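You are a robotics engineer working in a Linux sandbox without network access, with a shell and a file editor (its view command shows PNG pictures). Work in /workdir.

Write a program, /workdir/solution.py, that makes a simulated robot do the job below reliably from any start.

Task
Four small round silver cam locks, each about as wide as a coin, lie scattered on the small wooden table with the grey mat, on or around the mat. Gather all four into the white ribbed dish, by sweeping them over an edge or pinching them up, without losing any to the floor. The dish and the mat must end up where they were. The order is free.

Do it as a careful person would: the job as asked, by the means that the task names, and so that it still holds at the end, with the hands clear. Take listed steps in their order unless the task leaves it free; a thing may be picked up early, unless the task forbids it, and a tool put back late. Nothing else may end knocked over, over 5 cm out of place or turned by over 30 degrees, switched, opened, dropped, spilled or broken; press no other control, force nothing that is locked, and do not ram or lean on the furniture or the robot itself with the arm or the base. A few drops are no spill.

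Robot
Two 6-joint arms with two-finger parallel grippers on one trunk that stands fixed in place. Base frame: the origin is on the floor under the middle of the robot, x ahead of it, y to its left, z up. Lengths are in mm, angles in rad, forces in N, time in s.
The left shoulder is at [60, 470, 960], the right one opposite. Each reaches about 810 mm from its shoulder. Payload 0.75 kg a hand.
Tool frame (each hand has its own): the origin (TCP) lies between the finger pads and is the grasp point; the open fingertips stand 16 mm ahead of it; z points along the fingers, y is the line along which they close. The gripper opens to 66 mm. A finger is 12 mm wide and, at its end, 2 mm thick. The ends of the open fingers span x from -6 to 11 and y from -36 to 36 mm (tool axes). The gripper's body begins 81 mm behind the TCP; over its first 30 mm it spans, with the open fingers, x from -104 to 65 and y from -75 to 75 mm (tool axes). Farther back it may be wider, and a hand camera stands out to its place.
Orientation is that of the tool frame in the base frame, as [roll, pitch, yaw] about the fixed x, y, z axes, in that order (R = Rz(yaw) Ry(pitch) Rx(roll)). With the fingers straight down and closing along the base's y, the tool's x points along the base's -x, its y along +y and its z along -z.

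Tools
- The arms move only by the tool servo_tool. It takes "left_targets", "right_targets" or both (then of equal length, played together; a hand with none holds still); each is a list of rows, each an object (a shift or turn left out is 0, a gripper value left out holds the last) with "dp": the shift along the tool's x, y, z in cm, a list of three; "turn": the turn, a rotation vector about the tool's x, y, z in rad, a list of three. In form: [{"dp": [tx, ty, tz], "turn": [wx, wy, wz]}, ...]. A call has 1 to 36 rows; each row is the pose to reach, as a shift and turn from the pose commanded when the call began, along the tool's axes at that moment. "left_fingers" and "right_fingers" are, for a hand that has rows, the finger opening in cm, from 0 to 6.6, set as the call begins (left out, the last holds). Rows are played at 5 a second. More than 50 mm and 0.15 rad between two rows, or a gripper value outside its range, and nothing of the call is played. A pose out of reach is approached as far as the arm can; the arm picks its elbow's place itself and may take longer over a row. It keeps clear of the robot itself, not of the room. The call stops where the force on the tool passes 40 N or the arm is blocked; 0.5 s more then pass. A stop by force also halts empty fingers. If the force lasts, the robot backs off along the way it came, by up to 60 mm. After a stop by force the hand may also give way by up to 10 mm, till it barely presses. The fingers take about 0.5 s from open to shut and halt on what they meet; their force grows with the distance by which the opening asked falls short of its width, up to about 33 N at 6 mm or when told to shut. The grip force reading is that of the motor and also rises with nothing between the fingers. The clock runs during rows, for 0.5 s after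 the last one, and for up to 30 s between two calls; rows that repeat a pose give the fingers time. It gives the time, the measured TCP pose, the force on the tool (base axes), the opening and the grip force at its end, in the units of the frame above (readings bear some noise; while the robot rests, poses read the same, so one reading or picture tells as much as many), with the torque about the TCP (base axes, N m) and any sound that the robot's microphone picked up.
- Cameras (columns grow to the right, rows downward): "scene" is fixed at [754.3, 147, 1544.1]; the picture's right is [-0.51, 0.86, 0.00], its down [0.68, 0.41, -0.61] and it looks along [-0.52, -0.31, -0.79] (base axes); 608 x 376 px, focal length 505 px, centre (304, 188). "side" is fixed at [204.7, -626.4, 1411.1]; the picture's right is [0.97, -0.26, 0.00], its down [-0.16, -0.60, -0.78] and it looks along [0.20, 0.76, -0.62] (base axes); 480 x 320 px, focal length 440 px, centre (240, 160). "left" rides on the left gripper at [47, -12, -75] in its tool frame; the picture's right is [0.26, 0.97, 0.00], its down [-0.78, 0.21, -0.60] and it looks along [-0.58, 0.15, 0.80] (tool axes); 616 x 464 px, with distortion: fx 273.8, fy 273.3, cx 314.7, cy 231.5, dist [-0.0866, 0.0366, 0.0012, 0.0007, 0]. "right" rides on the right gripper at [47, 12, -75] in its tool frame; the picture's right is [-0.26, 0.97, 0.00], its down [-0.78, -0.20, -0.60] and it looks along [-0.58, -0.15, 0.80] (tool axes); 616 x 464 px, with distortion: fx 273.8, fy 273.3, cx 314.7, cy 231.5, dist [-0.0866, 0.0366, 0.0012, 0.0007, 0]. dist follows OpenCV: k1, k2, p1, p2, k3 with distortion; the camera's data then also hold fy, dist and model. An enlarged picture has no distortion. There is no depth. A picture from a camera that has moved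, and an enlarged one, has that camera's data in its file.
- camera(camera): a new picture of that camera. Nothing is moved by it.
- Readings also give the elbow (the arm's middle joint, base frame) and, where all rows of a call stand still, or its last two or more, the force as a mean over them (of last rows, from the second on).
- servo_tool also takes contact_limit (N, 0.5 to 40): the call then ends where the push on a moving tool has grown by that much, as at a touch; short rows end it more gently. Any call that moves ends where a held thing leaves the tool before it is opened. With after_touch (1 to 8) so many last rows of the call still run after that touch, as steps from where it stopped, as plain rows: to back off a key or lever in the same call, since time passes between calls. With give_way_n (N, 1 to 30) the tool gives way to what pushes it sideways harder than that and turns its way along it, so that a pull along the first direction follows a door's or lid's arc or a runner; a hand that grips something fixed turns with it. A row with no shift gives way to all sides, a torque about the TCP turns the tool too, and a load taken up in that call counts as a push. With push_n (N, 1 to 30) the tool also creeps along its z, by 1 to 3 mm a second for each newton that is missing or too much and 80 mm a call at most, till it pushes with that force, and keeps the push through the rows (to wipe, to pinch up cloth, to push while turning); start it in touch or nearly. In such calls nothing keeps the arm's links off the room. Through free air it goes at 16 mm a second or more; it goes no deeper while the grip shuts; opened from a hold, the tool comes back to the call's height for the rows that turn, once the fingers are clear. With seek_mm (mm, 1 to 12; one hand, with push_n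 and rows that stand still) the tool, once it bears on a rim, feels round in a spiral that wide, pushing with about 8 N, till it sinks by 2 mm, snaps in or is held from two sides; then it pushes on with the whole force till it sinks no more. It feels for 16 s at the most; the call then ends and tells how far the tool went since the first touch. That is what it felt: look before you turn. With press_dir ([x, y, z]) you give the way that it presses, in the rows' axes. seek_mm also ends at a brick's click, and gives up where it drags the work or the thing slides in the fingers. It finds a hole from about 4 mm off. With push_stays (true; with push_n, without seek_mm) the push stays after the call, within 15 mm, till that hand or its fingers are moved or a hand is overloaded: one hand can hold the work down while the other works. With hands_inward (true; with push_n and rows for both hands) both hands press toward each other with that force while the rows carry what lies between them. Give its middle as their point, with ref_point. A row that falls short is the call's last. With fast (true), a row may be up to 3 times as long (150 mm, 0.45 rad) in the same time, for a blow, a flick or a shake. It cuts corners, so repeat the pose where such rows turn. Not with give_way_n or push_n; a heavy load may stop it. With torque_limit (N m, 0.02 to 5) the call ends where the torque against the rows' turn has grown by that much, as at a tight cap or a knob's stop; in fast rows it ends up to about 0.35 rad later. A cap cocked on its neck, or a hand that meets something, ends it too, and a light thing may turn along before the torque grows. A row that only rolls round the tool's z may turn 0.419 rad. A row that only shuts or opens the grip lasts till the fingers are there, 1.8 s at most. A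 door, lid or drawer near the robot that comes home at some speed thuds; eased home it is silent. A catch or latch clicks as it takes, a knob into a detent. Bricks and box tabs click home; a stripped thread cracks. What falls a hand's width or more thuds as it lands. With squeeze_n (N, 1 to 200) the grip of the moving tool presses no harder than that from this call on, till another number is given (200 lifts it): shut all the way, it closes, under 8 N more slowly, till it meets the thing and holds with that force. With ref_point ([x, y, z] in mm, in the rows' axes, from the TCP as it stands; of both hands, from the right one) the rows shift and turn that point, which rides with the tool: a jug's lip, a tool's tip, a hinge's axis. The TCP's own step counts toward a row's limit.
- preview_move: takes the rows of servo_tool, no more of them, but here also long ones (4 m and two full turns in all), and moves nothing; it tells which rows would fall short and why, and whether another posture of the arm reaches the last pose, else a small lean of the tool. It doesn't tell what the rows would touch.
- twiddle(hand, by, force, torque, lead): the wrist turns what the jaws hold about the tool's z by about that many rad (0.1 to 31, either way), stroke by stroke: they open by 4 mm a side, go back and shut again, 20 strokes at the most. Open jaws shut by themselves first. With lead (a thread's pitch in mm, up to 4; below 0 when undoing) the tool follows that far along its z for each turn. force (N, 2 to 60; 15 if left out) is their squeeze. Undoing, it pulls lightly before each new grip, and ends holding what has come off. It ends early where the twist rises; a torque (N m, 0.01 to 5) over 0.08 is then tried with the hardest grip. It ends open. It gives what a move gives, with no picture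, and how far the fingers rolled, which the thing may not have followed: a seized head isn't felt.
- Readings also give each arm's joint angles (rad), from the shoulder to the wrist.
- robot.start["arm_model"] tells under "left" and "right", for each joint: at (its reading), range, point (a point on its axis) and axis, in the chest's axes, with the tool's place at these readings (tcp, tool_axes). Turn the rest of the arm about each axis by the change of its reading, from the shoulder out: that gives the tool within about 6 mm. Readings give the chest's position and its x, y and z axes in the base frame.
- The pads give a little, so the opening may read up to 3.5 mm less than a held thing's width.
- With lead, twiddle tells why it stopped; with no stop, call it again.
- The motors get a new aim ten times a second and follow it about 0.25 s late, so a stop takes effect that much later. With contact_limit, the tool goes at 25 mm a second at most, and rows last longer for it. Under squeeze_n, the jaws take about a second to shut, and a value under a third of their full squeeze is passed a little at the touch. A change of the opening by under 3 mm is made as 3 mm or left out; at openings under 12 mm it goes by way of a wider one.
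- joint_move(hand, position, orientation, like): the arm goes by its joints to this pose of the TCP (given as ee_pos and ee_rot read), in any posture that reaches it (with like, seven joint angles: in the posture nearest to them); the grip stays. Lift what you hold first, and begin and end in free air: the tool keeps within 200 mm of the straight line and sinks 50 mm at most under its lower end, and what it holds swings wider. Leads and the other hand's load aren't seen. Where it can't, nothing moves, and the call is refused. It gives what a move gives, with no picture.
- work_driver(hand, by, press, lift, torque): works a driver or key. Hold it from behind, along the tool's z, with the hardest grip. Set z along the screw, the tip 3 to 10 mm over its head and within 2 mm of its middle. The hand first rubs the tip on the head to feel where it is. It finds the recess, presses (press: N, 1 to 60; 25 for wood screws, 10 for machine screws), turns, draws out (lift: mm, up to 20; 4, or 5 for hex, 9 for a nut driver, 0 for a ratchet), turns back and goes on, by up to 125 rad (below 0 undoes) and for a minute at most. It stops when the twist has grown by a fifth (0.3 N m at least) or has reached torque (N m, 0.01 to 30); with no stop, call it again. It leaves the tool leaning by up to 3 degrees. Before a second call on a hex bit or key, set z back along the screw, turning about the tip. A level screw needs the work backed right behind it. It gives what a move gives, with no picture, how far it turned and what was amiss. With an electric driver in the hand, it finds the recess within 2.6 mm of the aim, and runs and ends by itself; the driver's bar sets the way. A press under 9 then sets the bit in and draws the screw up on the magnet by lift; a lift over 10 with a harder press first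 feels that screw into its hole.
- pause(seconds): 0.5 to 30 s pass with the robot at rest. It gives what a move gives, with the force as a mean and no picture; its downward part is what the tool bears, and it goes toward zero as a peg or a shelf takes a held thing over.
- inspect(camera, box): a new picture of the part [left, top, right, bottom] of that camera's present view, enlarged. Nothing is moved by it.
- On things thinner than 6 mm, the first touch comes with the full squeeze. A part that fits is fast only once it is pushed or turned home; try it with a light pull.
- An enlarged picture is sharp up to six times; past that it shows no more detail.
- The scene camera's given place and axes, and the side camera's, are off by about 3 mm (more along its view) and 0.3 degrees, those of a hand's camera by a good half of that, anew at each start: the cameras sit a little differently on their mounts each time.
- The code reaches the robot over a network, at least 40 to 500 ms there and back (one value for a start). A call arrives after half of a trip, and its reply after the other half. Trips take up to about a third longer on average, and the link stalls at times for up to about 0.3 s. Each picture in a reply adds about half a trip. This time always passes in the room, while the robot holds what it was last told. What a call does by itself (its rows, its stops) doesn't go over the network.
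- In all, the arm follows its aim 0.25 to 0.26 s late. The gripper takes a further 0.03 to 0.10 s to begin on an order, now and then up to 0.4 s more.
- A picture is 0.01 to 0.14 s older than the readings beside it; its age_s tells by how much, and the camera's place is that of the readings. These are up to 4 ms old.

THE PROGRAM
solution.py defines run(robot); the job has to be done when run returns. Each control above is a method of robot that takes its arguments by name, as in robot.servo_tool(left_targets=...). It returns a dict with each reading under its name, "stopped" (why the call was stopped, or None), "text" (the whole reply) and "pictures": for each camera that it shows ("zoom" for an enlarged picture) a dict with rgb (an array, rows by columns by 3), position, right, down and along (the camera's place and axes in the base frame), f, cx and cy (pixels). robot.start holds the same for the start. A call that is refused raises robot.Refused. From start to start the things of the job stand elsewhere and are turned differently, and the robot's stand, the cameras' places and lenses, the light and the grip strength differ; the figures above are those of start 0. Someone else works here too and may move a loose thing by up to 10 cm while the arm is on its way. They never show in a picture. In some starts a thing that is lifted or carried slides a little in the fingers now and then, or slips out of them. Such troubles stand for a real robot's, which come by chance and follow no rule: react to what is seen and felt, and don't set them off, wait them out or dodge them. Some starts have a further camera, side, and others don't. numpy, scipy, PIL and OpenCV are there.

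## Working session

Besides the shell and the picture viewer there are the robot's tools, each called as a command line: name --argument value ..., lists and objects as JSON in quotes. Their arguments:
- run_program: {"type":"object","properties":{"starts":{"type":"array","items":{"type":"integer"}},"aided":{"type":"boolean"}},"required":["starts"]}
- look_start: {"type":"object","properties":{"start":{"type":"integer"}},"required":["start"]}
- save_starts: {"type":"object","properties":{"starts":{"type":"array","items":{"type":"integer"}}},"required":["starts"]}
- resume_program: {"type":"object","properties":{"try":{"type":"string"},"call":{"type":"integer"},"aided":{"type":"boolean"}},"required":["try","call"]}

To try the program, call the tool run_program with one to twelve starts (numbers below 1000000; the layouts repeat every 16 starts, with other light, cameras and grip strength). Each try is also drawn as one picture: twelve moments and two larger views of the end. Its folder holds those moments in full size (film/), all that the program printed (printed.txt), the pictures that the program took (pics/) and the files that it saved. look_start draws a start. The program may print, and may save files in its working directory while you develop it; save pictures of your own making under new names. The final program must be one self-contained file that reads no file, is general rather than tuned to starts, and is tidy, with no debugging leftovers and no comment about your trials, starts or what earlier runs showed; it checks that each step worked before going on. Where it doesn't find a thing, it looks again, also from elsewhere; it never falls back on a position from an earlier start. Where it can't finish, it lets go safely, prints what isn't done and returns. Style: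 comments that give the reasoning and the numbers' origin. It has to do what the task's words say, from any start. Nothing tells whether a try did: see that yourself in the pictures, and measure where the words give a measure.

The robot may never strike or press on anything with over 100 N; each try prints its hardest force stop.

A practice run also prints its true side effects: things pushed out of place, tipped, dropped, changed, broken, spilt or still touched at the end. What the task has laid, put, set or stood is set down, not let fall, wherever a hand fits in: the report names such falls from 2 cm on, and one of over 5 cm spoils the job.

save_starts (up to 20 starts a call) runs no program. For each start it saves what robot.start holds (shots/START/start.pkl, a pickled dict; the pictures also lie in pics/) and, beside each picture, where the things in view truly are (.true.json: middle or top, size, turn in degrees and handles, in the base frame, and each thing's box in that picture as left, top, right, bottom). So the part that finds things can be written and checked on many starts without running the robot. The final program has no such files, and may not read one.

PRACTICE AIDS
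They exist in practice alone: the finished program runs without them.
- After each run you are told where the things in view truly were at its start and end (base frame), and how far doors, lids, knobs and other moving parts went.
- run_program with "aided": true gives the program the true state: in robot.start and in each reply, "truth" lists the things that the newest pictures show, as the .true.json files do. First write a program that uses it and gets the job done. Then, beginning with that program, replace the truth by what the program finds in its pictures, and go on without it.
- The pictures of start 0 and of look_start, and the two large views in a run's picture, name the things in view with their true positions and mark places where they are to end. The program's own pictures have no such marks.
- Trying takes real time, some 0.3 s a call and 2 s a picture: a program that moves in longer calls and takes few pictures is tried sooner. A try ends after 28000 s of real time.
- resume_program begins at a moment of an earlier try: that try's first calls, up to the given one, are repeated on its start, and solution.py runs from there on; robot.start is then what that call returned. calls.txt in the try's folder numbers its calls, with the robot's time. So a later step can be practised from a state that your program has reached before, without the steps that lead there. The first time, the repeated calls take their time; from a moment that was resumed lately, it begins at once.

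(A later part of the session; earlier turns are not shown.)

run_program --starts '[3025,3026,3027,3028,3029,3030,3031,3032]'

```text
start 3025: the program ran to its end; ended at 372 s after 171 calls; force stops 0; side effects: none; picture: runs/025_start3025/film.png
truly, at the start (base frame, mm): cam lock middle [590.0, -36.0, 794.0], turned -90.0 degrees; ramekin middle [520.0, -156.0, 803.0], turned 0.0 degrees; cam lock middle [550.0, 24.0, 794.0], turned -90.0 degrees; cam lock middle [500.0, -36.0, 794.0], turned -90.0 degrees; cam lock middle [460.0, 24.0, 794.0], turned -90.0 degrees; heatproof iron mat middle [550.0, 4.0, 784.0], turned -90.0 degrees; lift platform middle [579.0, -66.0, 760.0], slid to -0.0 (shut 0.0, open 500.0)
truly, at the end (base frame, mm): cam lock middle [510.0, -153.0, 796.0], turned -112.0 degrees; ramekin middle [520.0, -157.0, 803.0], turned 0.0 degrees; cam lock middle [496.0, -146.0, 794.0], turned -125.0 degrees; cam lock middle [532.0, -149.0, 794.0], turned -101.0 degrees; cam lock middle [522.0, -171.0, 794.0], turned -83.0 degrees
truly, parts that move: lift platform slides from 0 (shut) to 500 (open) mm: -0 at the start, -0 to -0 on the way, -0 at the end; cabinet lift crank turns from 0 (shut) to 360 (open) degrees: -0 at the start, -0 to -0 on the way, -0 at the end
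the lock is not where it was seen
All four cam locks are in the dish.

start 3026: the program ran to its end; ended at 287 s after 138 calls; force stops 0; side effects: none; picture: runs/025_start3026/film.png
truly, at the start (base frame, mm): cam lock middle [540.0, -66.0, 794.0], turned -90.0 degrees; ramekin middle [470.0, -186.0, 803.0], turned 0.0 degrees; cam lock middle [500.0, -6.0, 794.0], turned -90.0 degrees; cam lock middle [450.0, -66.0, 794.0], turned -90.0 degrees; cam lock middle [410.0, -6.0, 794.0], turned -90.0 degrees; heatproof iron mat middle [500.0, -26.0, 784.0], turned -90.0 degrees; lift platform middle [529.0, -96.0, 760.0], slid to -0.0 (shut 0.0, open 500.0)
truly, at the end (base frame, mm): cam lock middle [459.0, -177.0, 794.0], turned -124.0 degrees; ramekin middle [470.0, -186.0, 803.0], turned 0.0 degrees; cam lock middle [479.0, -163.0, 794.0], turned 26.0 degrees; cam lock middle [473.0, -199.0, 794.0], turned -79.0 degrees; cam lock middle [482.0, -179.0, 794.0], turned -102.0 degrees; heatproof iron mat middle [501.0, -27.0, 784.0], turned -90.0 degrees; lift platform middle [529.0, -96.0, 760.0], slid to -0.0 (shut 0.0, open 500.0)
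truly, parts that move: lift platform slides from 0 (shut) to 500 (open) mm: -0 at the start, -0 to -0 on the way, -0 at the end; cabinet lift crank turns from 0 (shut) to 360 (open) degrees: -0 at the start, -0 to -0 on the way, -0 at the end
the lock is no longer in its place
All four cam locks are in the dish.

start 3027: the program ran to its end; ended at 256 s after 119 calls; force stops 0; side effects: none; picture: runs/025_start3027/film.png
truly, at the start (base frame, mm): cam lock middle [590.0, 10.0, 794.0], turned -90.0 degrees; ramekin middle [520.0, -110.0, 803.0], turned 0.0 degrees; cam lock middle [550.0, 70.0, 794.0], turned -90.0 degrees; cam lock middle [500.0, 10.0, 794.0], turned -90.0 degrees; cam lock middle [460.0, 70.0, 794.0], turned -90.0 degrees; heatproof iron mat middle [550.0, 50.0, 784.0], turned -90.0 degrees; lift platform middle [579.0, -20.0, 760.0], slid to -0.0 (shut 0.0, open 500.0)
truly, at the end (base frame, mm): cam lock middle [537.0, -106.0, 794.0], turned -101.0 degrees; ramekin middle [520.0, -110.0, 803.0], turned 0.0 degrees; cam lock middle [527.0, -121.0, 794.0], turned -130.0 degrees; cam lock middle [526.0, -94.0, 794.0], turned -69.0 degrees; cam lock middle [511.0, -117.0, 794.0], turned -108.0 degrees; heatproof iron mat middle [550.0, 50.0, 784.0], turned -90.0 degrees
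truly, parts that move: lift platform slides from 0 (shut) to 500 (open) mm: -0 at the start, -0 to -0 on the way, -0 at the end; cabinet lift crank turns from 0 (shut) to 360 (open) degrees: -0 at the start, -0 to -0 on the way, -0 at the end
All four cam locks are in the dish.

start 3028: the program ran to its end; ended at 231 s after 109 calls; force stops 0; side effects: none; picture: runs/025_start3028/film.png
truly, at the start (base frame, mm): cam lock middle [559.0, -70.0, 794.0], turned -90.0 degrees; ramekin middle [489.0, -190.0, 803.0], turned 0.0 degrees; cam lock middle [519.0, -10.0, 794.0], turned -90.0 degrees; cam lock middle [469.0, -70.0, 794.0], turned -90.0 degrees; cam lock middle [429.0, -10.0, 794.0], turned -90.0 degrees; heatproof iron mat middle [519.0, -30.0, 784.0], turned -90.0 degrees; lift platform middle [548.0, -100.0, 760.0], slid to -0.0 (shut 0.0, open 500.0)
truly, at the end (base frame, mm): cam lock middle [499.0, -206.0, 794.0], turned -124.0 degrees; ramekin middle [488.0, -190.0, 803.0], turned 0.0 degrees; cam lock middle [516.0, -197.0, 796.0], turned -126.0 degrees; cam lock middle [494.0, -176.0, 794.0], turned -75.0 degrees; cam lock middle [483.0, -196.0, 794.0], turned -80.0 degrees; heatproof iron mat middle [519.0, -30.0, 784.0], turned -90.0 degrees; lift platform middle [548.0, -100.0, 760.0], slid to -0.0 (shut 0.0, open 500.0)
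truly, parts that move: lift platform slides from 0 (shut) to 500 (open) mm: -0 at the start, -0 to -0 on the way, -0 at the end; cabinet lift crank turns from 0 (shut) to 360 (open) degrees: -0 at the start, -0 to -0 on the way, -0 at the end
All four cam locks are in the dish.

start 3029: the program ran to its end; ended at 205 s after 119 calls; force stops 0; side effects: none; picture: runs/025_start3029/film.png
truly, at the start (base frame, mm): cam lock middle [640.0, 109.0, 794.0], turned -90.0 degrees; ramekin middle [570.0, -11.0, 803.0], turned 0.0 degrees; cam lock middle [600.0, 169.0, 794.0], turned -90.0 degrees; cam lock middle [550.0, 109.0, 794.0], turned -90.0 degrees; cam lock middle [510.0, 169.0, 794.0], turned -90.0 degrees; heatproof iron mat middle [600.0, 149.0, 784.0], turned -90.0 degrees
truly, at the end (base frame, mm): cam lock middle [585.0, -34.0, 795.0], turned -145.0 degrees; ramekin middle [569.0, -11.0, 803.0], turned 0.0 degrees; cam lock middle [540.0, -10.0, 795.0], turned -8.0 degrees; cam lock middle [587.0, -16.0, 794.0], turned -90.0 degrees; cam lock middle [568.0, -28.0, 796.0], turned -61.0 degrees; heatproof iron mat middle [600.0, 149.0, 784.0], turned -90.0 degrees
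truly, parts that move: lift platform slides from 0 (shut) to 500 (open) mm: -0 at the start, -0 to -0 on the way, -0 at the end; cabinet lift crank turns from 0 (shut) to 360 (open) degrees: -0 at the start, -0 to -0 on the way, -0 at the end
the lock is no longer in its place
All four cam locks are in the dish.

start 3030: the program ran to its end; ended at 233 s after 129 calls; force stops 0; side effects: none; picture: runs/025_start3030/film.png
truly, at the start (base frame, mm): cam lock middle [578.0, -20.0, 794.0], turned -90.0 degrees; ramekin middle [508.0, -140.0, 803.0], turned 0.0 degrees; cam lock middle [538.0, 40.0, 794.0], turned -90.0 degrees; cam lock middle [488.0, -20.0, 794.0], turned -90.0 degrees; cam lock middle [448.0, 40.0, 794.0], turned -90.0 degrees; heatproof iron mat middle [538.0, 20.0, 784.0], turned -90.0 degrees; lift platform middle [567.0, -50.0, 760.0], slid to -0.0 (shut 0.0, open 500.0)
truly, at the end (base frame, mm): cam lock middle [501.0, -140.0, 796.0], turned -174.0 degrees; ramekin middle [514.0, -143.0, 803.0], turned -1.0 degrees; cam lock middle [506.0, -125.0, 794.0], turned -74.0 degrees; cam lock middle [530.0, -143.0, 794.0], turned -128.0 degrees; cam lock middle [516.0, -158.0, 794.0], turned -111.0 degrees; heatproof iron mat middle [538.0, 21.0, 784.0], turned -90.0 degrees
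truly, parts that move: lift platform slides from 0 (shut) to 500 (open) mm: -0 at the start, -0 to -0 on the way, -0 at the end; cabinet lift crank turns from 0 (shut) to 360 (open) degrees: -0 at the start, -0 to -0 on the way, -0 at the end
the lock is no longer in its place
All four cam locks are in the dish.

start 3031: the program ran to its end; ended at 272 s after 123 calls; force stops 0; side effects: none; picture: runs/025_start3031/film.png
truly, at the start (base frame, mm): cam lock middle [610.0, -20.0, 794.0], turned -90.0 degrees; ramekin middle [540.0, -140.0, 803.0], turned 0.0 degrees; cam lock middle [570.0, 40.0, 794.0], turned -90.0 degrees; cam lock middle [520.0, -20.0, 794.0], turned -90.0 degrees; cam lock middle [480.0, 40.0, 794.0], turned -90.0 degrees; heatproof iron mat middle [570.0, 20.0, 784.0], turned -90.0 degrees; lift platform middle [599.0, -50.0, 760.0], slid to -0.0 (shut 0.0, open 500.0)
truly, at the end (base frame, mm): cam lock middle [546.0, -154.0, 794.0], turned -108.0 degrees; ramekin middle [540.0, -140.0, 803.0], turned 0.0 degrees; cam lock middle [527.0, -129.0, 794.0], turned -52.0 degrees; cam lock middle [554.0, -130.0, 794.0], turned -103.0 degrees; cam lock middle [533.0, -144.0, 794.0], turned -106.0 degrees
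truly, parts that move: lift platform slides from 0 (shut) to 500 (open) mm: -0 at the start, -0 to -0 on the way, -0 at the end; cabinet lift crank turns from 0 (shut) to 360 (open) degrees: -0 at the start, -0 to -0 on the way, -0 at the end
All four cam locks are in the dish.

start 3032: the program ran to its end; ended at 241 s after 115 calls; force stops 0; side effects: none; picture: runs/025_start3032/film.png
truly, at the start (base frame, mm): cam lock middle [640.0, 105.0, 794.0], turned -90.0 degrees; ramekin middle [570.0, -15.0, 803.0], turned 0.0 degrees; cam lock middle [600.0, 165.0, 794.0], turned -90.0 degrees; cam lock middle [550.0, 105.0, 794.0], turned -90.0 degrees; cam lock middle [510.0, 165.0, 794.0], turned -90.0 degrees; heatproof iron mat middle [600.0, 145.0, 784.0], turned -90.0 degrees; lift platform middle [629.0, 75.0, 760.0], slid to -0.0 (shut 0.0, open 500.0)
truly, at the end (base frame, mm): cam lock middle [581.0, -36.0, 794.0], turned -96.0 degrees; ramekin middle [570.0, -15.0, 803.0], turned 0.0 degrees; cam lock middle [595.0, -14.0, 794.0], turned 5.0 degrees; cam lock middle [587.0, -34.0, 806.0], turned -89.0 degrees; cam lock middle [577.0, -16.0, 795.0], turned 158.0 degrees; heatproof iron mat middle [601.0, 145.0, 784.0], turned -90.0 degrees
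truly, parts that move: lift platform slides from 0 (shut) to 500 (open) mm: -0 at the start, -0 to -0 on the way, -0 at the end; cabinet lift crank turns from 0 (shut) to 360 (open) degrees: -0 at the start, -0 to -0 on the way, -0 at the end
All four cam locks are in the dish.
```

View /workdir/runs/025_start3032/film.png

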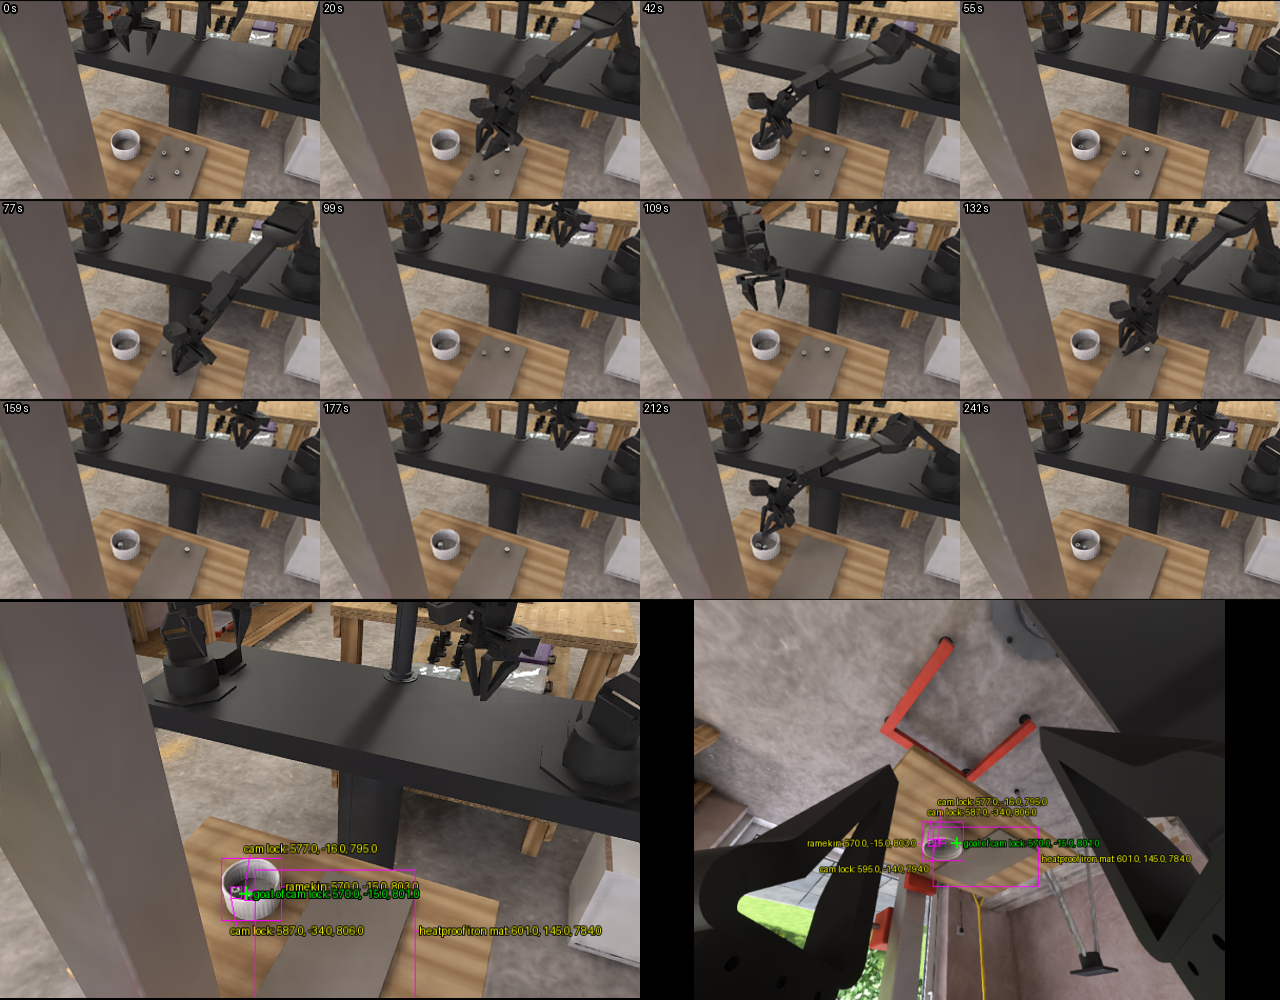

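```bash
cd /workdir; for d in runs/024_start* runs/025_start*; do echo "$d: $(tr '\n' '|' < $d/printed.txt) calls: $(wc -l < $d/calls.txt)"; done; cut -c1-110 runs/025_start3025/calls.txt | awk '{printf "%s %s %s %s; ", $1,$2,$3,$4} END {print ""}' | cut -c1-6000
```

```text
runs/024_start3017: the lock is no longer in its place|All four cam locks are in the dish.| calls: 119
runs/024_start3018: All four cam locks are in the dish.| calls: 106
runs/024_start3019: All four cam locks are in the dish.| calls: 109
runs/024_start3020: All four cam locks are in the dish.| calls: 111
runs/024_start3021: All four cam locks are in the dish.| calls: 125
runs/024_start3022: All four cam locks are in the dish.| calls: 108
runs/024_start3023: the dish is not where it was seen|All four cam locks are in the dish.| calls: 121
runs/024_start3024: All four cam locks are in the dish.| calls: 105
runs/025_start3025: the lock is not where it was seen|All four cam locks are in the dish.| calls: 171
runs/025_start3026: the lock is no longer in its place|All four cam locks are in the dish.| calls: 138
runs/025_start3027: All four cam locks are in the dish.| calls: 119
runs/025_start3028: All four cam locks are in the dish.| calls: 109
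runs/025_start3029: the lock is no longer in its place|All four cam locks are in the dish.| calls: 119
runs/025_start3030: the lock is no longer in its place|All four cam locks are in the dish.| calls: 129
runs/025_start3031: All four cam locks are in the dish.| calls: 123
runs/025_start3032: All four cam locks are in the dish.| calls: 115
1 3.4 s servo_tool; 2 4.4 s joint_move; 3 7.8 s servo_tool; 4 8.9 s joint_move; 5 9.2 s camera; 6 9.6 s camera; 7 10.6 s inspect; 8 11.3 s inspect; 9 13.8 s inspect; 10 17.7 s inspect; 11 23.3 s servo_tool; 12 23.6 s inspect; 13 27.2 s servo_tool; 14 27.5 s inspect; 15 29.8 s servo_tool; 16 32.0 s servo_tool; 17 32.3 s inspect; 18 35.0 s servo_tool; 19 39.4 s servo_tool; 20 39.6 s inspect; 21 41.8 s servo_tool; 22 44.4 s servo_tool; 23 46.6 s servo_tool; 24 48.6 s servo_tool; 25 51.8 s servo_tool; 26 56.0 s servo_tool; 27 57.0 s joint_move; 28 57.3 s camera; 29 57.7 s camera; 30 58.2 s inspect; 31 64.6 s servo_tool; 32 64.8 s inspect; 33 71.4 s servo_tool; 34 72.4 s joint_move; 35 72.7 s inspect; 36 74.7 s inspect; 37 77.6 s inspect; 38 83.1 s servo_tool; 39 83.4 s inspect; 40 86.5 s servo_tool; 41 86.8 s inspect; 42 89.1 s servo_tool; 43 91.1 s servo_tool; 44 91.4 s inspect; 45 94.3 s servo_tool; 46 100.8 s servo_tool; 47 101.1 s inspect; 48 103.2 s servo_tool; 49 106.0 s servo_tool; 50 108.0 s servo_tool; 51 110.0 s servo_tool; 52 113.2 s servo_tool; 53 117.4 s servo_tool; 54 118.5 s joint_move; 55 118.7 s camera; 56 119.2 s camera; 57 119.7 s inspect; 58 126.7 s servo_tool; 59 127.0 s inspect; 60 134.1 s servo_tool; 61 135.1 s joint_move; 62 135.4 s inspect; 63 137.9 s inspect; 64 140.6 s inspect; 65 146.3 s servo_tool; 66 146.6 s inspect; 67 150.5 s servo_tool; 68 150.7 s inspect; 69 153.1 s servo_tool; 70 154.9 s servo_tool; 71 157.1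 s servo_tool; 72 157.3 s inspect; 73 160.1 s servo_tool; 74 167.5 s servo_tool; 75 167.8 s inspect; 76 169.9 s servo_tool; 77 171.5 s servo_tool; 78 173.1 s servo_tool; 79 174.7 s servo_tool; 80 177.3 s servo_tool; 81 179.2 s servo_tool; 82 181.2 s servo_tool; 83 184.4 s servo_tool; 84 188.6 s servo_tool; 85 189.7 s joint_move; 86 190.0 s camera; 87 190.4 s camera; 88 190.9 s inspect; 89 197.8 s servo_tool; 90 198.1 s inspect; 91 204.9 s servo_tool; 92 206.0 s joint_move; 93 206.3 s inspect; 94 213.0 s servo_tool; 95 213.2 s inspect; 96 215.2 s servo_tool; 97 220.0 s servo_tool; 98 221.1 s joint_move; 99 221.3 s camera; 100 221.8 s camera; 101 222.2 s inspect; 102 229.2 s servo_tool; 103 229.5 s inspect; 104 236.3 s servo_tool; 105 237.4 s joint_move; 106 237.7 s inspect; 107 238.9 s inspect; 108 241.3 s inspect; 109 242.1 s inspect; 110 242.8 s inspect; 111 243.4 s inspect; 112 245.5 s inspect; 113 246.1 s inspect; 114 246.9 s inspect; 115 247.8 s inspect; 116 254.1 s servo_tool; 117 254.3 s inspect; 118 257.7 s servo_tool; 119 258.0 s inspect; 120 260.3 s servo_tool; 121 262.7 s servo_tool; 122 263.0 s inspect; 123 265.6 s servo_tool; 124 270.5 s servo_tool; 125 272.9 s servo_tool; 126 275.1 s servo_tool; 127 278.3 s servo_tool; 128 282.7 s servo_tool; 129 283.7 s joint_move; 130 284.0 s camera; 131 284.4 s camera; 132 284.9 s inspect; 133 291.8 s servo_tool; 134 292.0 s inspect; 135 298.8 s servo_tool; 136 299.9 s joint_move; 137 300.2 s inspect; 138 301.4 s inspect; 139 308.5 s servo_tool; 140 308.7 s inspect; 141 312.1 s servo_tool; 142 312.4 s inspect; 143 314.9 s servo_tool; 144 316.4 s servo_tool; 145 318.4 s servo_tool; 146 320.2 s servo_tool; 147 320.5 s inspect; 148 323.4 s servo_tool; 149 329.2 s servo_tool; 150 329.5 s inspect; 151 331.6 s servo_tool; 152 334.0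 s servo_tool; 153 335.6 s servo_tool; 154 337.8 s servo_tool; 155 339.6 s servo_tool; 156 342.4 s servo_tool; 157 346.6 s servo_tool; 158 347.6 s joint_move; 159 347.9 s camera; 160 348.3 s camera; 161 348.8 s inspect; 162 357.1 s servo_tool; 163 357.4 s inspect; 164 364.7 s servo_tool; 165 365.7 s joint_move; 166 366.0 s inspect; 167 367.1 s inspect; 168 369.3 s inspect; 169 369.9 s inspect; 170 370.5 s inspect; 171 371.7 s inspect; 
```

View /workdir/runs/025_start3025/film.png

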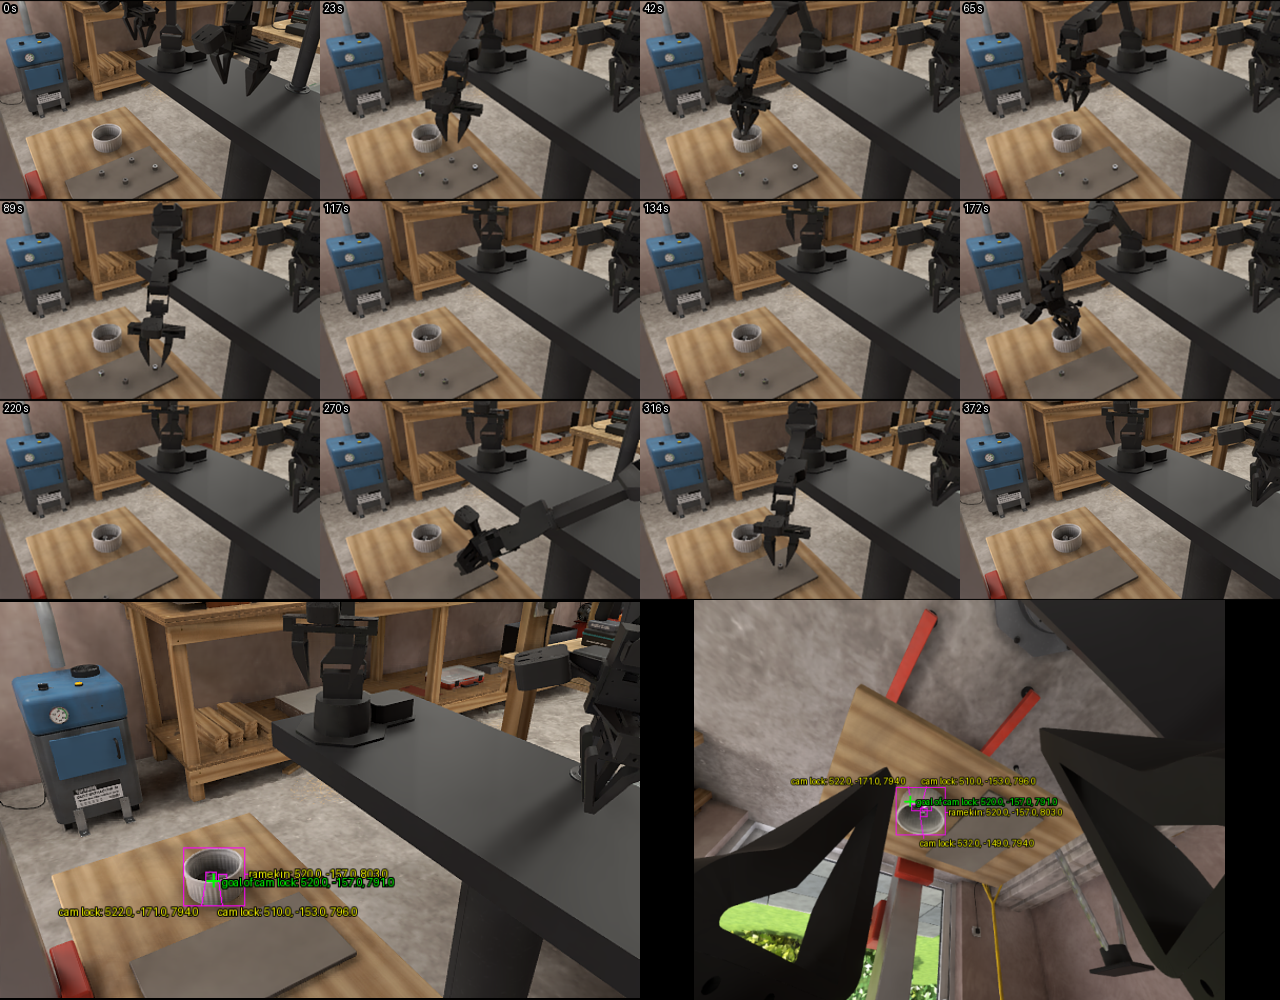

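```bash
cd /workdir && sed -n 114,129p runs/025_start3025/calls.txt | cut -c1-200; ls runs/025_start3032/pics | tail -8; ls runs/025_start3025/pics | tail -6
```

```text
114 246.9 s inspect
115 247.8 s inspect
116 254.1 s servo_tool
117 254.3 s inspect
118 257.7 s servo_tool
119 258.0 s inspect
120 260.3 s servo_tool
121 262.7 s servo_tool
122 263.0 s inspect
123 265.6 s servo_tool
124 270.5 s servo_tool
125 272.9 s servo_tool
126 275.1 s servo_tool
127 278.3 s servo_tool
128 282.7 s servo_tool
129 283.7 s joint_move
138_zoom.json
138_zoom.png
139_zoom.json
139_zoom.png
140_zoom.json
140_zoom.png
141_zoom.json
141_zoom.png
202_zoom.json
202_zoom.png
203_zoom.json
203_zoom.png
204_zoom.json
204_zoom.png
```

run_program --starts '[41007,52318,63421,74530,85643,96752,117865,228972,340081,451190,562307,673416]'

```text
start 41007: the program ran to its end; ended at 243 s after 136 calls; force stops 0; side effects: none; picture: runs/026_start41007/film.png
truly, at the start (base frame, mm): cam lock middle [640.0, 112.0, 794.0], turned -90.0 degrees; ramekin middle [570.0, -8.0, 803.0], turned 0.0 degrees; cam lock middle [600.0, 172.0, 794.0], turned -90.0 degrees; cam lock middle [550.0, 112.0, 794.0], turned -90.0 degrees; cam lock middle [510.0, 172.0, 794.0], turned -90.0 degrees; heatproof iron mat middle [600.0, 152.0, 784.0], turned -90.0 degrees; lift platform middle [629.0, 82.0, 760.0], slid to -0.0 (shut 0.0, open 500.0)
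truly, at the end (base frame, mm): cam lock middle [574.0, -8.0, 794.0], turned -101.0 degrees; ramekin middle [570.0, -8.0, 803.0], turned 0.0 degrees; cam lock middle [556.0, 17.0, 795.0], turned -7.0 degrees; cam lock middle [587.0, -26.0, 794.0], turned -99.0 degrees; cam lock middle [566.0, -36.0, 794.0], turned 106.0 degrees; heatproof iron mat middle [600.0, 151.0, 784.0], turned -90.0 degrees
truly, parts that move: lift platform slides from 0 (shut) to 500 (open) mm: -0 at the start, -0 to -0 on the way, -0 at the end; cabinet lift crank turns from 0 (shut) to 360 (open) degrees: -0 at the start, -0 to -0 on the way, -0 at the end
the lock is not where it was seen
the dish is not where it was seen
All four cam locks are in the dish.

start 52318: the program ran to its end; ended at 174 s after 101 calls; force stops 0; side effects: none; picture: runs/026_start52318/film.png
truly, at the start (base frame, mm): cam lock middle [561.0, -70.0, 794.0], turned -90.0 degrees; ramekin middle [491.0, -190.0, 803.0], turned 0.0 degrees; cam lock middle [521.0, -10.0, 794.0], turned -90.0 degrees; cam lock middle [471.0, -70.0, 794.0], turned -90.0 degrees; cam lock middle [431.0, -10.0, 794.0], turned -90.0 degrees; heatproof iron mat middle [521.0, -30.0, 784.0], turned -90.0 degrees; lift platform middle [550.0, -100.0, 760.0], slid to -0.0 (shut 0.0, open 500.0)
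truly, at the end (base frame, mm): cam lock middle [496.0, -202.0, 794.0], turned -127.0 degrees; ramekin middle [491.0, -190.0, 803.0], turned 0.0 degrees; cam lock middle [483.0, -177.0, 794.0], turned -75.0 degrees; cam lock middle [502.0, -177.0, 794.0], turned -79.0 degrees; cam lock middle [475.0, -195.0, 794.0], turned -82.0 degrees; heatproof iron mat middle [521.0, -29.0, 784.0], turned -90.0 degrees; lift platform middle [550.0, -100.0, 760.0], slid to -0.0 (shut 0.0, open 500.0)
truly, parts that move: lift platform slides from 0 (shut) to 500 (open) mm: -0 at the start, -0 to -0 on the way, -0 at the end; cabinet lift crank turns from 0 (shut) to 360 (open) degrees: -0 at the start, -0 to -0 on the way, -0 at the end
All four cam locks are in the dish.

start 63421: the program ran to its end; ended at 219 s after 110 calls; force stops 0; side effects: none; picture: runs/026_start63421/film.png
truly, at the start (base frame, mm): cam lock middle [590.0, 24.0, 794.0], turned -90.0 degrees; ramekin middle [520.0, -96.0, 803.0], turned 0.0 degrees; cam lock middle [550.0, 84.0, 794.0], turned -90.0 degrees; cam lock middle [500.0, 24.0, 794.0], turned -90.0 degrees; cam lock middle [460.0, 84.0, 794.0], turned -90.0 degrees; heatproof iron mat middle [550.0, 64.0, 784.0], turned -90.0 degrees; lift platform middle [579.0, -6.0, 760.0], slid to -0.0 (shut 0.0, open 500.0)
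truly, at the end (base frame, mm): cam lock middle [518.0, -117.0, 794.0], turned -104.0 degrees; ramekin middle [520.0, -96.0, 803.0], turned 0.0 degrees; cam lock middle [528.0, -81.0, 794.0], turned -142.0 degrees; cam lock middle [537.0, -94.0, 794.0], turned -123.0 degrees; cam lock middle [507.0, -93.0, 794.0], turned -82.0 degrees; heatproof iron mat middle [550.0, 64.0, 784.0], turned -90.0 degrees
truly, parts that move: lift platform slides from 0 (shut) to 500 (open) mm: -0 at the start, -0 to -0 on the way, -0 at the end; cabinet lift crank turns from 0 (shut) to 360 (open) degrees: -0 at the start, -0 to -0 on the way, -0 at the end
All four cam locks are in the dish.

start 74530: the program ran to its end; ended at 225 s after 114 calls; force stops 0; side effects: none; picture: runs/026_start74530/film.png
truly, at the start (base frame, mm): cam lock middle [540.0, -66.0, 794.0], turned -90.0 degrees; ramekin middle [470.0, -186.0, 803.0], turned 0.0 degrees; cam lock middle [500.0, -6.0, 794.0], turned -90.0 degrees; cam lock middle [450.0, -66.0, 794.0], turned -90.0 degrees; cam lock middle [410.0, -6.0, 794.0], turned -90.0 degrees; heatproof iron mat middle [500.0, -26.0, 784.0], turned -90.0 degrees; lift platform middle [529.0, -96.0, 760.0], slid to -0.0 (shut 0.0, open 500.0)
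truly, at the end (base frame, mm): cam lock middle [458.0, -177.0, 794.0], turned -120.0 degrees; ramekin middle [470.0, -186.0, 803.0], turned 0.0 degrees; cam lock middle [490.0, -191.0, 795.0], turned -58.0 degrees; cam lock middle [482.0, -177.0, 794.0], turned -100.0 degrees; cam lock middle [467.0, -204.0, 794.0], turned -103.0 degrees; heatproof iron mat middle [501.0, -27.0, 784.0], turned -90.0 degrees; lift platform middle [529.0, -96.0, 760.0], slid to -0.0 (shut 0.0, open 500.0)
truly, parts that move: lift platform slides from 0 (shut) to 500 (open) mm: -0 at the start, -0 to -0 on the way, -0 at the end; cabinet lift crank turns from 0 (shut) to 360 (open) degrees: -0 at the start, -0 to -0 on the way, -0 at the end
All four cam locks are in the dish.

start 85643: the program ran to its end; ended at 183 s after 104 calls; force stops 0; side effects: none; picture: runs/026_start85643/film.png
truly, at the start (base frame, mm): cam lock middle [590.0, -48.0, 794.0], turned -90.0 degrees; ramekin middle [520.0, -168.0, 803.0], turned 0.0 degrees; cam lock middle [550.0, 12.0, 794.0], turned -90.0 degrees; cam lock middle [500.0, -48.0, 794.0], turned -90.0 degrees; cam lock middle [460.0, 12.0, 794.0], turned -90.0 degrees; heatproof iron mat middle [550.0, -8.0, 784.0], turned -90.0 degrees; lift platform middle [579.0, -78.0, 760.0], slid to -0.0 (shut 0.0, open 500.0)
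truly, at the end (base frame, mm): cam lock middle [513.0, -152.0, 794.0], turned -54.0 degrees; ramekin middle [520.0, -168.0, 803.0], turned 0.0 degrees; cam lock middle [530.0, -182.0, 794.0], turned -133.0 degrees; cam lock middle [543.0, -163.0, 794.0], turned -94.0 degrees; cam lock middle [505.0, -166.0, 794.0], turned -102.0 degrees
truly, parts that move: lift platform slides from 0 (shut) to 500 (open) mm: -0 at the start, -0 to -0 on the way, -0 at the end; cabinet lift crank turns from 0 (shut) to 360 (open) degrees: -0 at the start, -0 to -0 on the way, -0 at the end
All four cam locks are in the dish.

start 96752: the program ran to its end; ended at 175 s after 106 calls; force stops 0; side effects: none; picture: runs/026_start96752/film.png
truly, at the start (base frame, mm): cam lock middle [548.0, -70.0, 794.0], turned -90.0 degrees; ramekin middle [478.0, -190.0, 803.0], turned 0.0 degrees; cam lock middle [508.0, -10.0, 794.0], turned -90.0 degrees; cam lock middle [458.0, -70.0, 794.0], turned -90.0 degrees; cam lock middle [418.0, -10.0, 794.0], turned -90.0 degrees; heatproof iron mat middle [508.0, -30.0, 784.0], turned -90.0 degrees; lift platform middle [537.0, -100.0, 760.0], slid to -0.0 (shut 0.0, open 500.0)
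truly, at the end (base frame, mm): cam lock middle [485.0, -203.0, 794.0], turned -101.0 degrees; ramekin middle [478.0, -190.0, 803.0], turned 0.0 degrees; cam lock middle [488.0, -163.0, 794.0], turned 33.0 degrees; cam lock middle [493.0, -180.0, 794.0], turned -102.0 degrees; cam lock middle [466.0, -183.0, 794.0], turned -129.0 degrees; heatproof iron mat middle [508.0, -30.0, 784.0], turned -90.0 degrees; lift platform middle [537.0, -100.0, 760.0], slid to -0.0 (shut 0.0, open 500.0)
truly, parts that move: lift platform slides from 0 (shut) to 500 (open) mm: -0 at the start, -0 to -0 on the way, -0 at the end; cabinet lift crank turns from 0 (shut) to 360 (open) degrees: -0 at the start, -0 to -0 on the way, -0 at the end
All four cam locks are in the dish.

start 117865: the program ran to its end; ended at 211 s after 125 calls; force stops 0; side effects: none; picture: runs/026_start117865/film.png
truly, at the start (base frame, mm): cam lock middle [540.0, -75.0, 794.0], turned -90.0 degrees; ramekin middle [470.0, -195.0, 803.0], turned 0.0 degrees; cam lock middle [500.0, -15.0, 794.0], turned -90.0 degrees; cam lock middle [450.0, -75.0, 794.0], turned -90.0 degrees; cam lock middle [410.0, -15.0, 794.0], turned -90.0 degrees; heatproof iron mat middle [500.0, -35.0, 784.0], turned -90.0 degrees; lift platform middle [529.0, -105.0, 760.0], slid to -0.0 (shut 0.0, open 500.0)
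truly, at the end (base frame, mm): cam lock middle [461.0, -185.0, 794.0], turned -120.0 degrees; ramekin middle [470.0, -195.0, 803.0], turned 0.0 degrees; cam lock middle [450.0, -208.0, 794.0], turned -98.0 degrees; cam lock middle [480.0, -212.0, 794.0], turned -90.0 degrees; cam lock middle [482.0, -185.0, 794.0], turned -98.0 degrees; heatproof iron mat middle [502.0, -35.0, 784.0], turned -90.0 degrees; lift platform middle [529.0, -105.0, 760.0], slid to -0.0 (shut 0.0, open 500.0)
truly, parts that move: lift platform slides from 0 (shut) to 500 (open) mm: -0 at the start, -0 to -0 on the way, -0 at the end; cabinet lift crank turns from 0 (shut) to 360 (open) degrees: -0 at the start, -0 to -0 on the way, -0 at the end
All four cam locks are in the dish.

start 228972: the program ran to its end; ended at 207 s after 111 calls; force stops 0; side effects: none; picture: runs/026_start228972/film.png
truly, at the start (base frame, mm): cam lock middle [590.0, 21.0, 794.0], turned -90.0 degrees; ramekin middle [520.0, -99.0, 803.0], turned 0.0 degrees; cam lock middle [550.0, 81.0, 794.0], turned -90.0 degrees; cam lock middle [500.0, 21.0, 794.0], turned -90.0 degrees; cam lock middle [460.0, 81.0, 794.0], turned -90.0 degrees; heatproof iron mat middle [550.0, 61.0, 784.0], turned -90.0 degrees; lift platform middle [579.0, -9.0, 760.0], slid to -0.0 (shut 0.0, open 500.0)
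truly, at the end (base frame, mm): cam lock middle [523.0, -104.0, 795.0], turned -30.0 degrees; ramekin middle [520.0, -99.0, 803.0], turned 0.0 degrees; cam lock middle [515.0, -116.0, 794.0], turned -103.0 degrees; cam lock middle [538.0, -96.0, 794.0], turned -123.0 degrees; cam lock middle [512.0, -85.0, 794.0], turned -72.0 degrees; heatproof iron mat middle [550.0, 61.0, 784.0], turned -90.0 degrees
truly, parts that move: lift platform slides from 0 (shut) to 500 (open) mm: -0 at the start, -0 to -0 on the way, -0 at the end; cabinet lift crank turns from 0 (shut) to 360 (open) degrees: -0 at the start, -0 to -0 on the way, -0 at the end
All four cam locks are in the dish.

start 340081: the program ran to its end; ended at 283 s after 132 calls; force stops 0; side effects: none; picture: runs/026_start340081/film.png
truly, at the start (base frame, mm): cam lock middle [590.0, -36.0, 794.0], turned -90.0 degrees; ramekin middle [520.0, -156.0, 803.0], turned 0.0 degrees; cam lock middle [550.0, 24.0, 794.0], turned -90.0 degrees; cam lock middle [500.0, -36.0, 794.0], turned -90.0 degrees; cam lock middle [460.0, 24.0, 794.0], turned -90.0 degrees; heatproof iron mat middle [550.0, 4.0, 784.0], turned -90.0 degrees; lift platform middle [579.0, -66.0, 760.0], slid to -0.0 (shut 0.0, open 500.0)
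truly, at the end (base frame, mm): cam lock middle [520.0, -132.0, 796.0], turned -52.0 degrees; ramekin middle [518.0, -155.0, 803.0], turned 0.0 degrees; cam lock middle [502.0, -149.0, 794.0], turned -121.0 degrees; cam lock middle [532.0, -155.0, 794.0], turned -101.0 degrees; cam lock middle [521.0, -172.0, 794.0], turned -76.0 degrees
truly, parts that move: lift platform slides from 0 (shut) to 500 (open) mm: -0 at the start, -0 to -0 on the way, -0 at the end; cabinet lift crank turns from 0 (shut) to 360 (open) degrees: -0 at the start, -0 to -0 on the way, -0 at the end
the lock is not where it was seen
All four cam locks are in the dish.

start 451190: the program ran to its end; ended at 219 s after 118 calls; force stops 0; side effects: none; picture: runs/026_start451190/film.png
truly, at the start (base frame, mm): cam lock middle [578.0, -20.0, 794.0], turned -90.0 degrees; ramekin middle [508.0, -140.0, 803.0], turned 0.0 degrees; cam lock middle [538.0, 40.0, 794.0], turned -90.0 degrees; cam lock middle [488.0, -20.0, 794.0], turned -90.0 degrees; cam lock middle [448.0, 40.0, 794.0], turned -90.0 degrees; heatproof iron mat middle [538.0, 20.0, 784.0], turned -90.0 degrees; lift platform middle [567.0, -50.0, 760.0], slid to -0.0 (shut 0.0, open 500.0)
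truly, at the end (base frame, mm): cam lock middle [507.0, -159.0, 794.0], turned -104.0 degrees; ramekin middle [513.0, -144.0, 803.0], turned -1.0 degrees; cam lock middle [519.0, -147.0, 795.0], turned -88.0 degrees; cam lock middle [536.0, -144.0, 794.0], turned -129.0 degrees; cam lock middle [504.0, -132.0, 794.0], turned -77.0 degrees; heatproof iron mat middle [539.0, 23.0, 784.0], turned -90.0 degrees
truly, parts that move: lift platform slides from 0 (shut) to 500 (open) mm: -0 at the start, -0 to -0 on the way, -0 at the end; cabinet lift crank turns from 0 (shut) to 360 (open) degrees: -0 at the start, -0 to -0 on the way, -0 at the end
All four cam locks are in the dish.

start 562307: the program ran to its end; ended at 220 s after 124 calls; force stops 0; side effects: none; picture: runs/026_start562307/film.png
truly, at the start (base frame, mm): cam lock middle [590.0, 10.0, 794.0], turned -90.0 degrees; ramekin middle [520.0, -110.0, 803.0], turned 0.0 degrees; cam lock middle [550.0, 70.0, 794.0], turned -90.0 degrees; cam lock middle [500.0, 10.0, 794.0], turned -90.0 degrees; cam lock middle [460.0, 70.0, 794.0], turned -90.0 degrees; heatproof iron mat middle [550.0, 50.0, 784.0], turned -90.0 degrees; lift platform middle [579.0, -20.0, 760.0], slid to -0.0 (shut 0.0, open 500.0)
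truly, at the end (base frame, mm): cam lock middle [507.0, -98.0, 794.0], turned -73.0 degrees; ramekin middle [520.0, -110.0, 803.0], turned 0.0 degrees; cam lock middle [498.0, -116.0, 794.0], turned -84.0 degrees; cam lock middle [527.0, -97.0, 794.0], turned -73.0 degrees; cam lock middle [523.0, -124.0, 794.0], turned -77.0 degrees; heatproof iron mat middle [550.0, 52.0, 784.0], turned -90.0 degrees
truly, parts that move: lift platform slides from 0 (shut) to 500 (open) mm: -0 at the start, -0 to -0 on the way, -0 at the end; cabinet lift crank turns from 0 (shut) to 360 (open) degrees: -0 at the start, -0 to -0 on the way, -0 at the end
the lock is no longer in its place
All four cam locks are in the dish.

start 673416: the program ran to its end; ended at 268 s after 139 calls; force stops 0; side effects: none; picture: runs/026_start673416/film.png
truly, at the start (base frame, mm): cam lock middle [640.0, 105.0, 794.0], turned -90.0 degrees; ramekin middle [570.0, -15.0, 803.0], turned 0.0 degrees; cam lock middle [600.0, 165.0, 794.0], turned -90.0 degrees; cam lock middle [550.0, 105.0, 794.0], turned -90.0 degrees; cam lock middle [510.0, 165.0, 794.0], turned -90.0 degrees; heatproof iron mat middle [600.0, 145.0, 784.0], turned -90.0 degrees; lift platform middle [629.0, 75.0, 760.0], slid to -0.0 (shut 0.0, open 500.0)
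truly, at the end (base frame, mm): cam lock middle [569.0, -34.0, 796.0], turned -81.0 degrees; ramekin middle [567.0, -17.0, 803.0], turned 2.0 degrees; cam lock middle [542.0, -17.0, 796.0], turned 115.0 degrees; cam lock middle [584.0, -27.0, 794.0], turned -95.0 degrees; cam lock middle [572.0, -15.0, 794.0], turned -90.0 degrees; heatproof iron mat middle [601.0, 145.0, 784.0], turned -90.0 degrees
truly, parts that move: lift platform slides from 0 (shut) to 500 (open) mm: -0 at the start, -0 to -0 on the way, -0 at the end; cabinet lift crank turns from 0 (shut) to 360 (open) degrees: -0 at the start, -0 to -0 on the way, -0 at the end
the lock is no longer in its place
All four cam locks are in the dish.
```

```bash
cd /workdir && md5sum solution.py final_v2.py runs/026_start673416/solution.py runs/024_start3017/solution.py; grep -nE "open\(|pickle|imwrite|imread|note\(|truth|aided|TODO|debug|start [0-9]" solution.py; grep -nE "^(import|from) " solution.py; cat runs/02[456]_start*/printed.txt | sort | uniq -c; grep -lE "the lock is (no longer|not where)" runs/02[456]_start*/printed.txt | wc -l
```

```text
2d078873e92724a0693df25f266699c3  solution.py
2d078873e92724a0693df25f266699c3  final_v2.py
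2d078873e92724a0693df25f266699c3  runs/026_start673416/solution.py
2d078873e92724a0693df25f266699c3  runs/024_start3017/solution.py
11:from collections import namedtuple
12:from contextlib import contextmanager, suppress
13:from functools import partial
15:import cv2
16:import numpy as np
17:from scipy import ndimage
18:from scipy.optimize import minimize
19:from scipy.spatial.transform import Rotation
     28 All four cam locks are in the dish.
      2 the dish is not where it was seen
      6 the lock is no longer in its place
      3 the lock is not where it was seen
9
```

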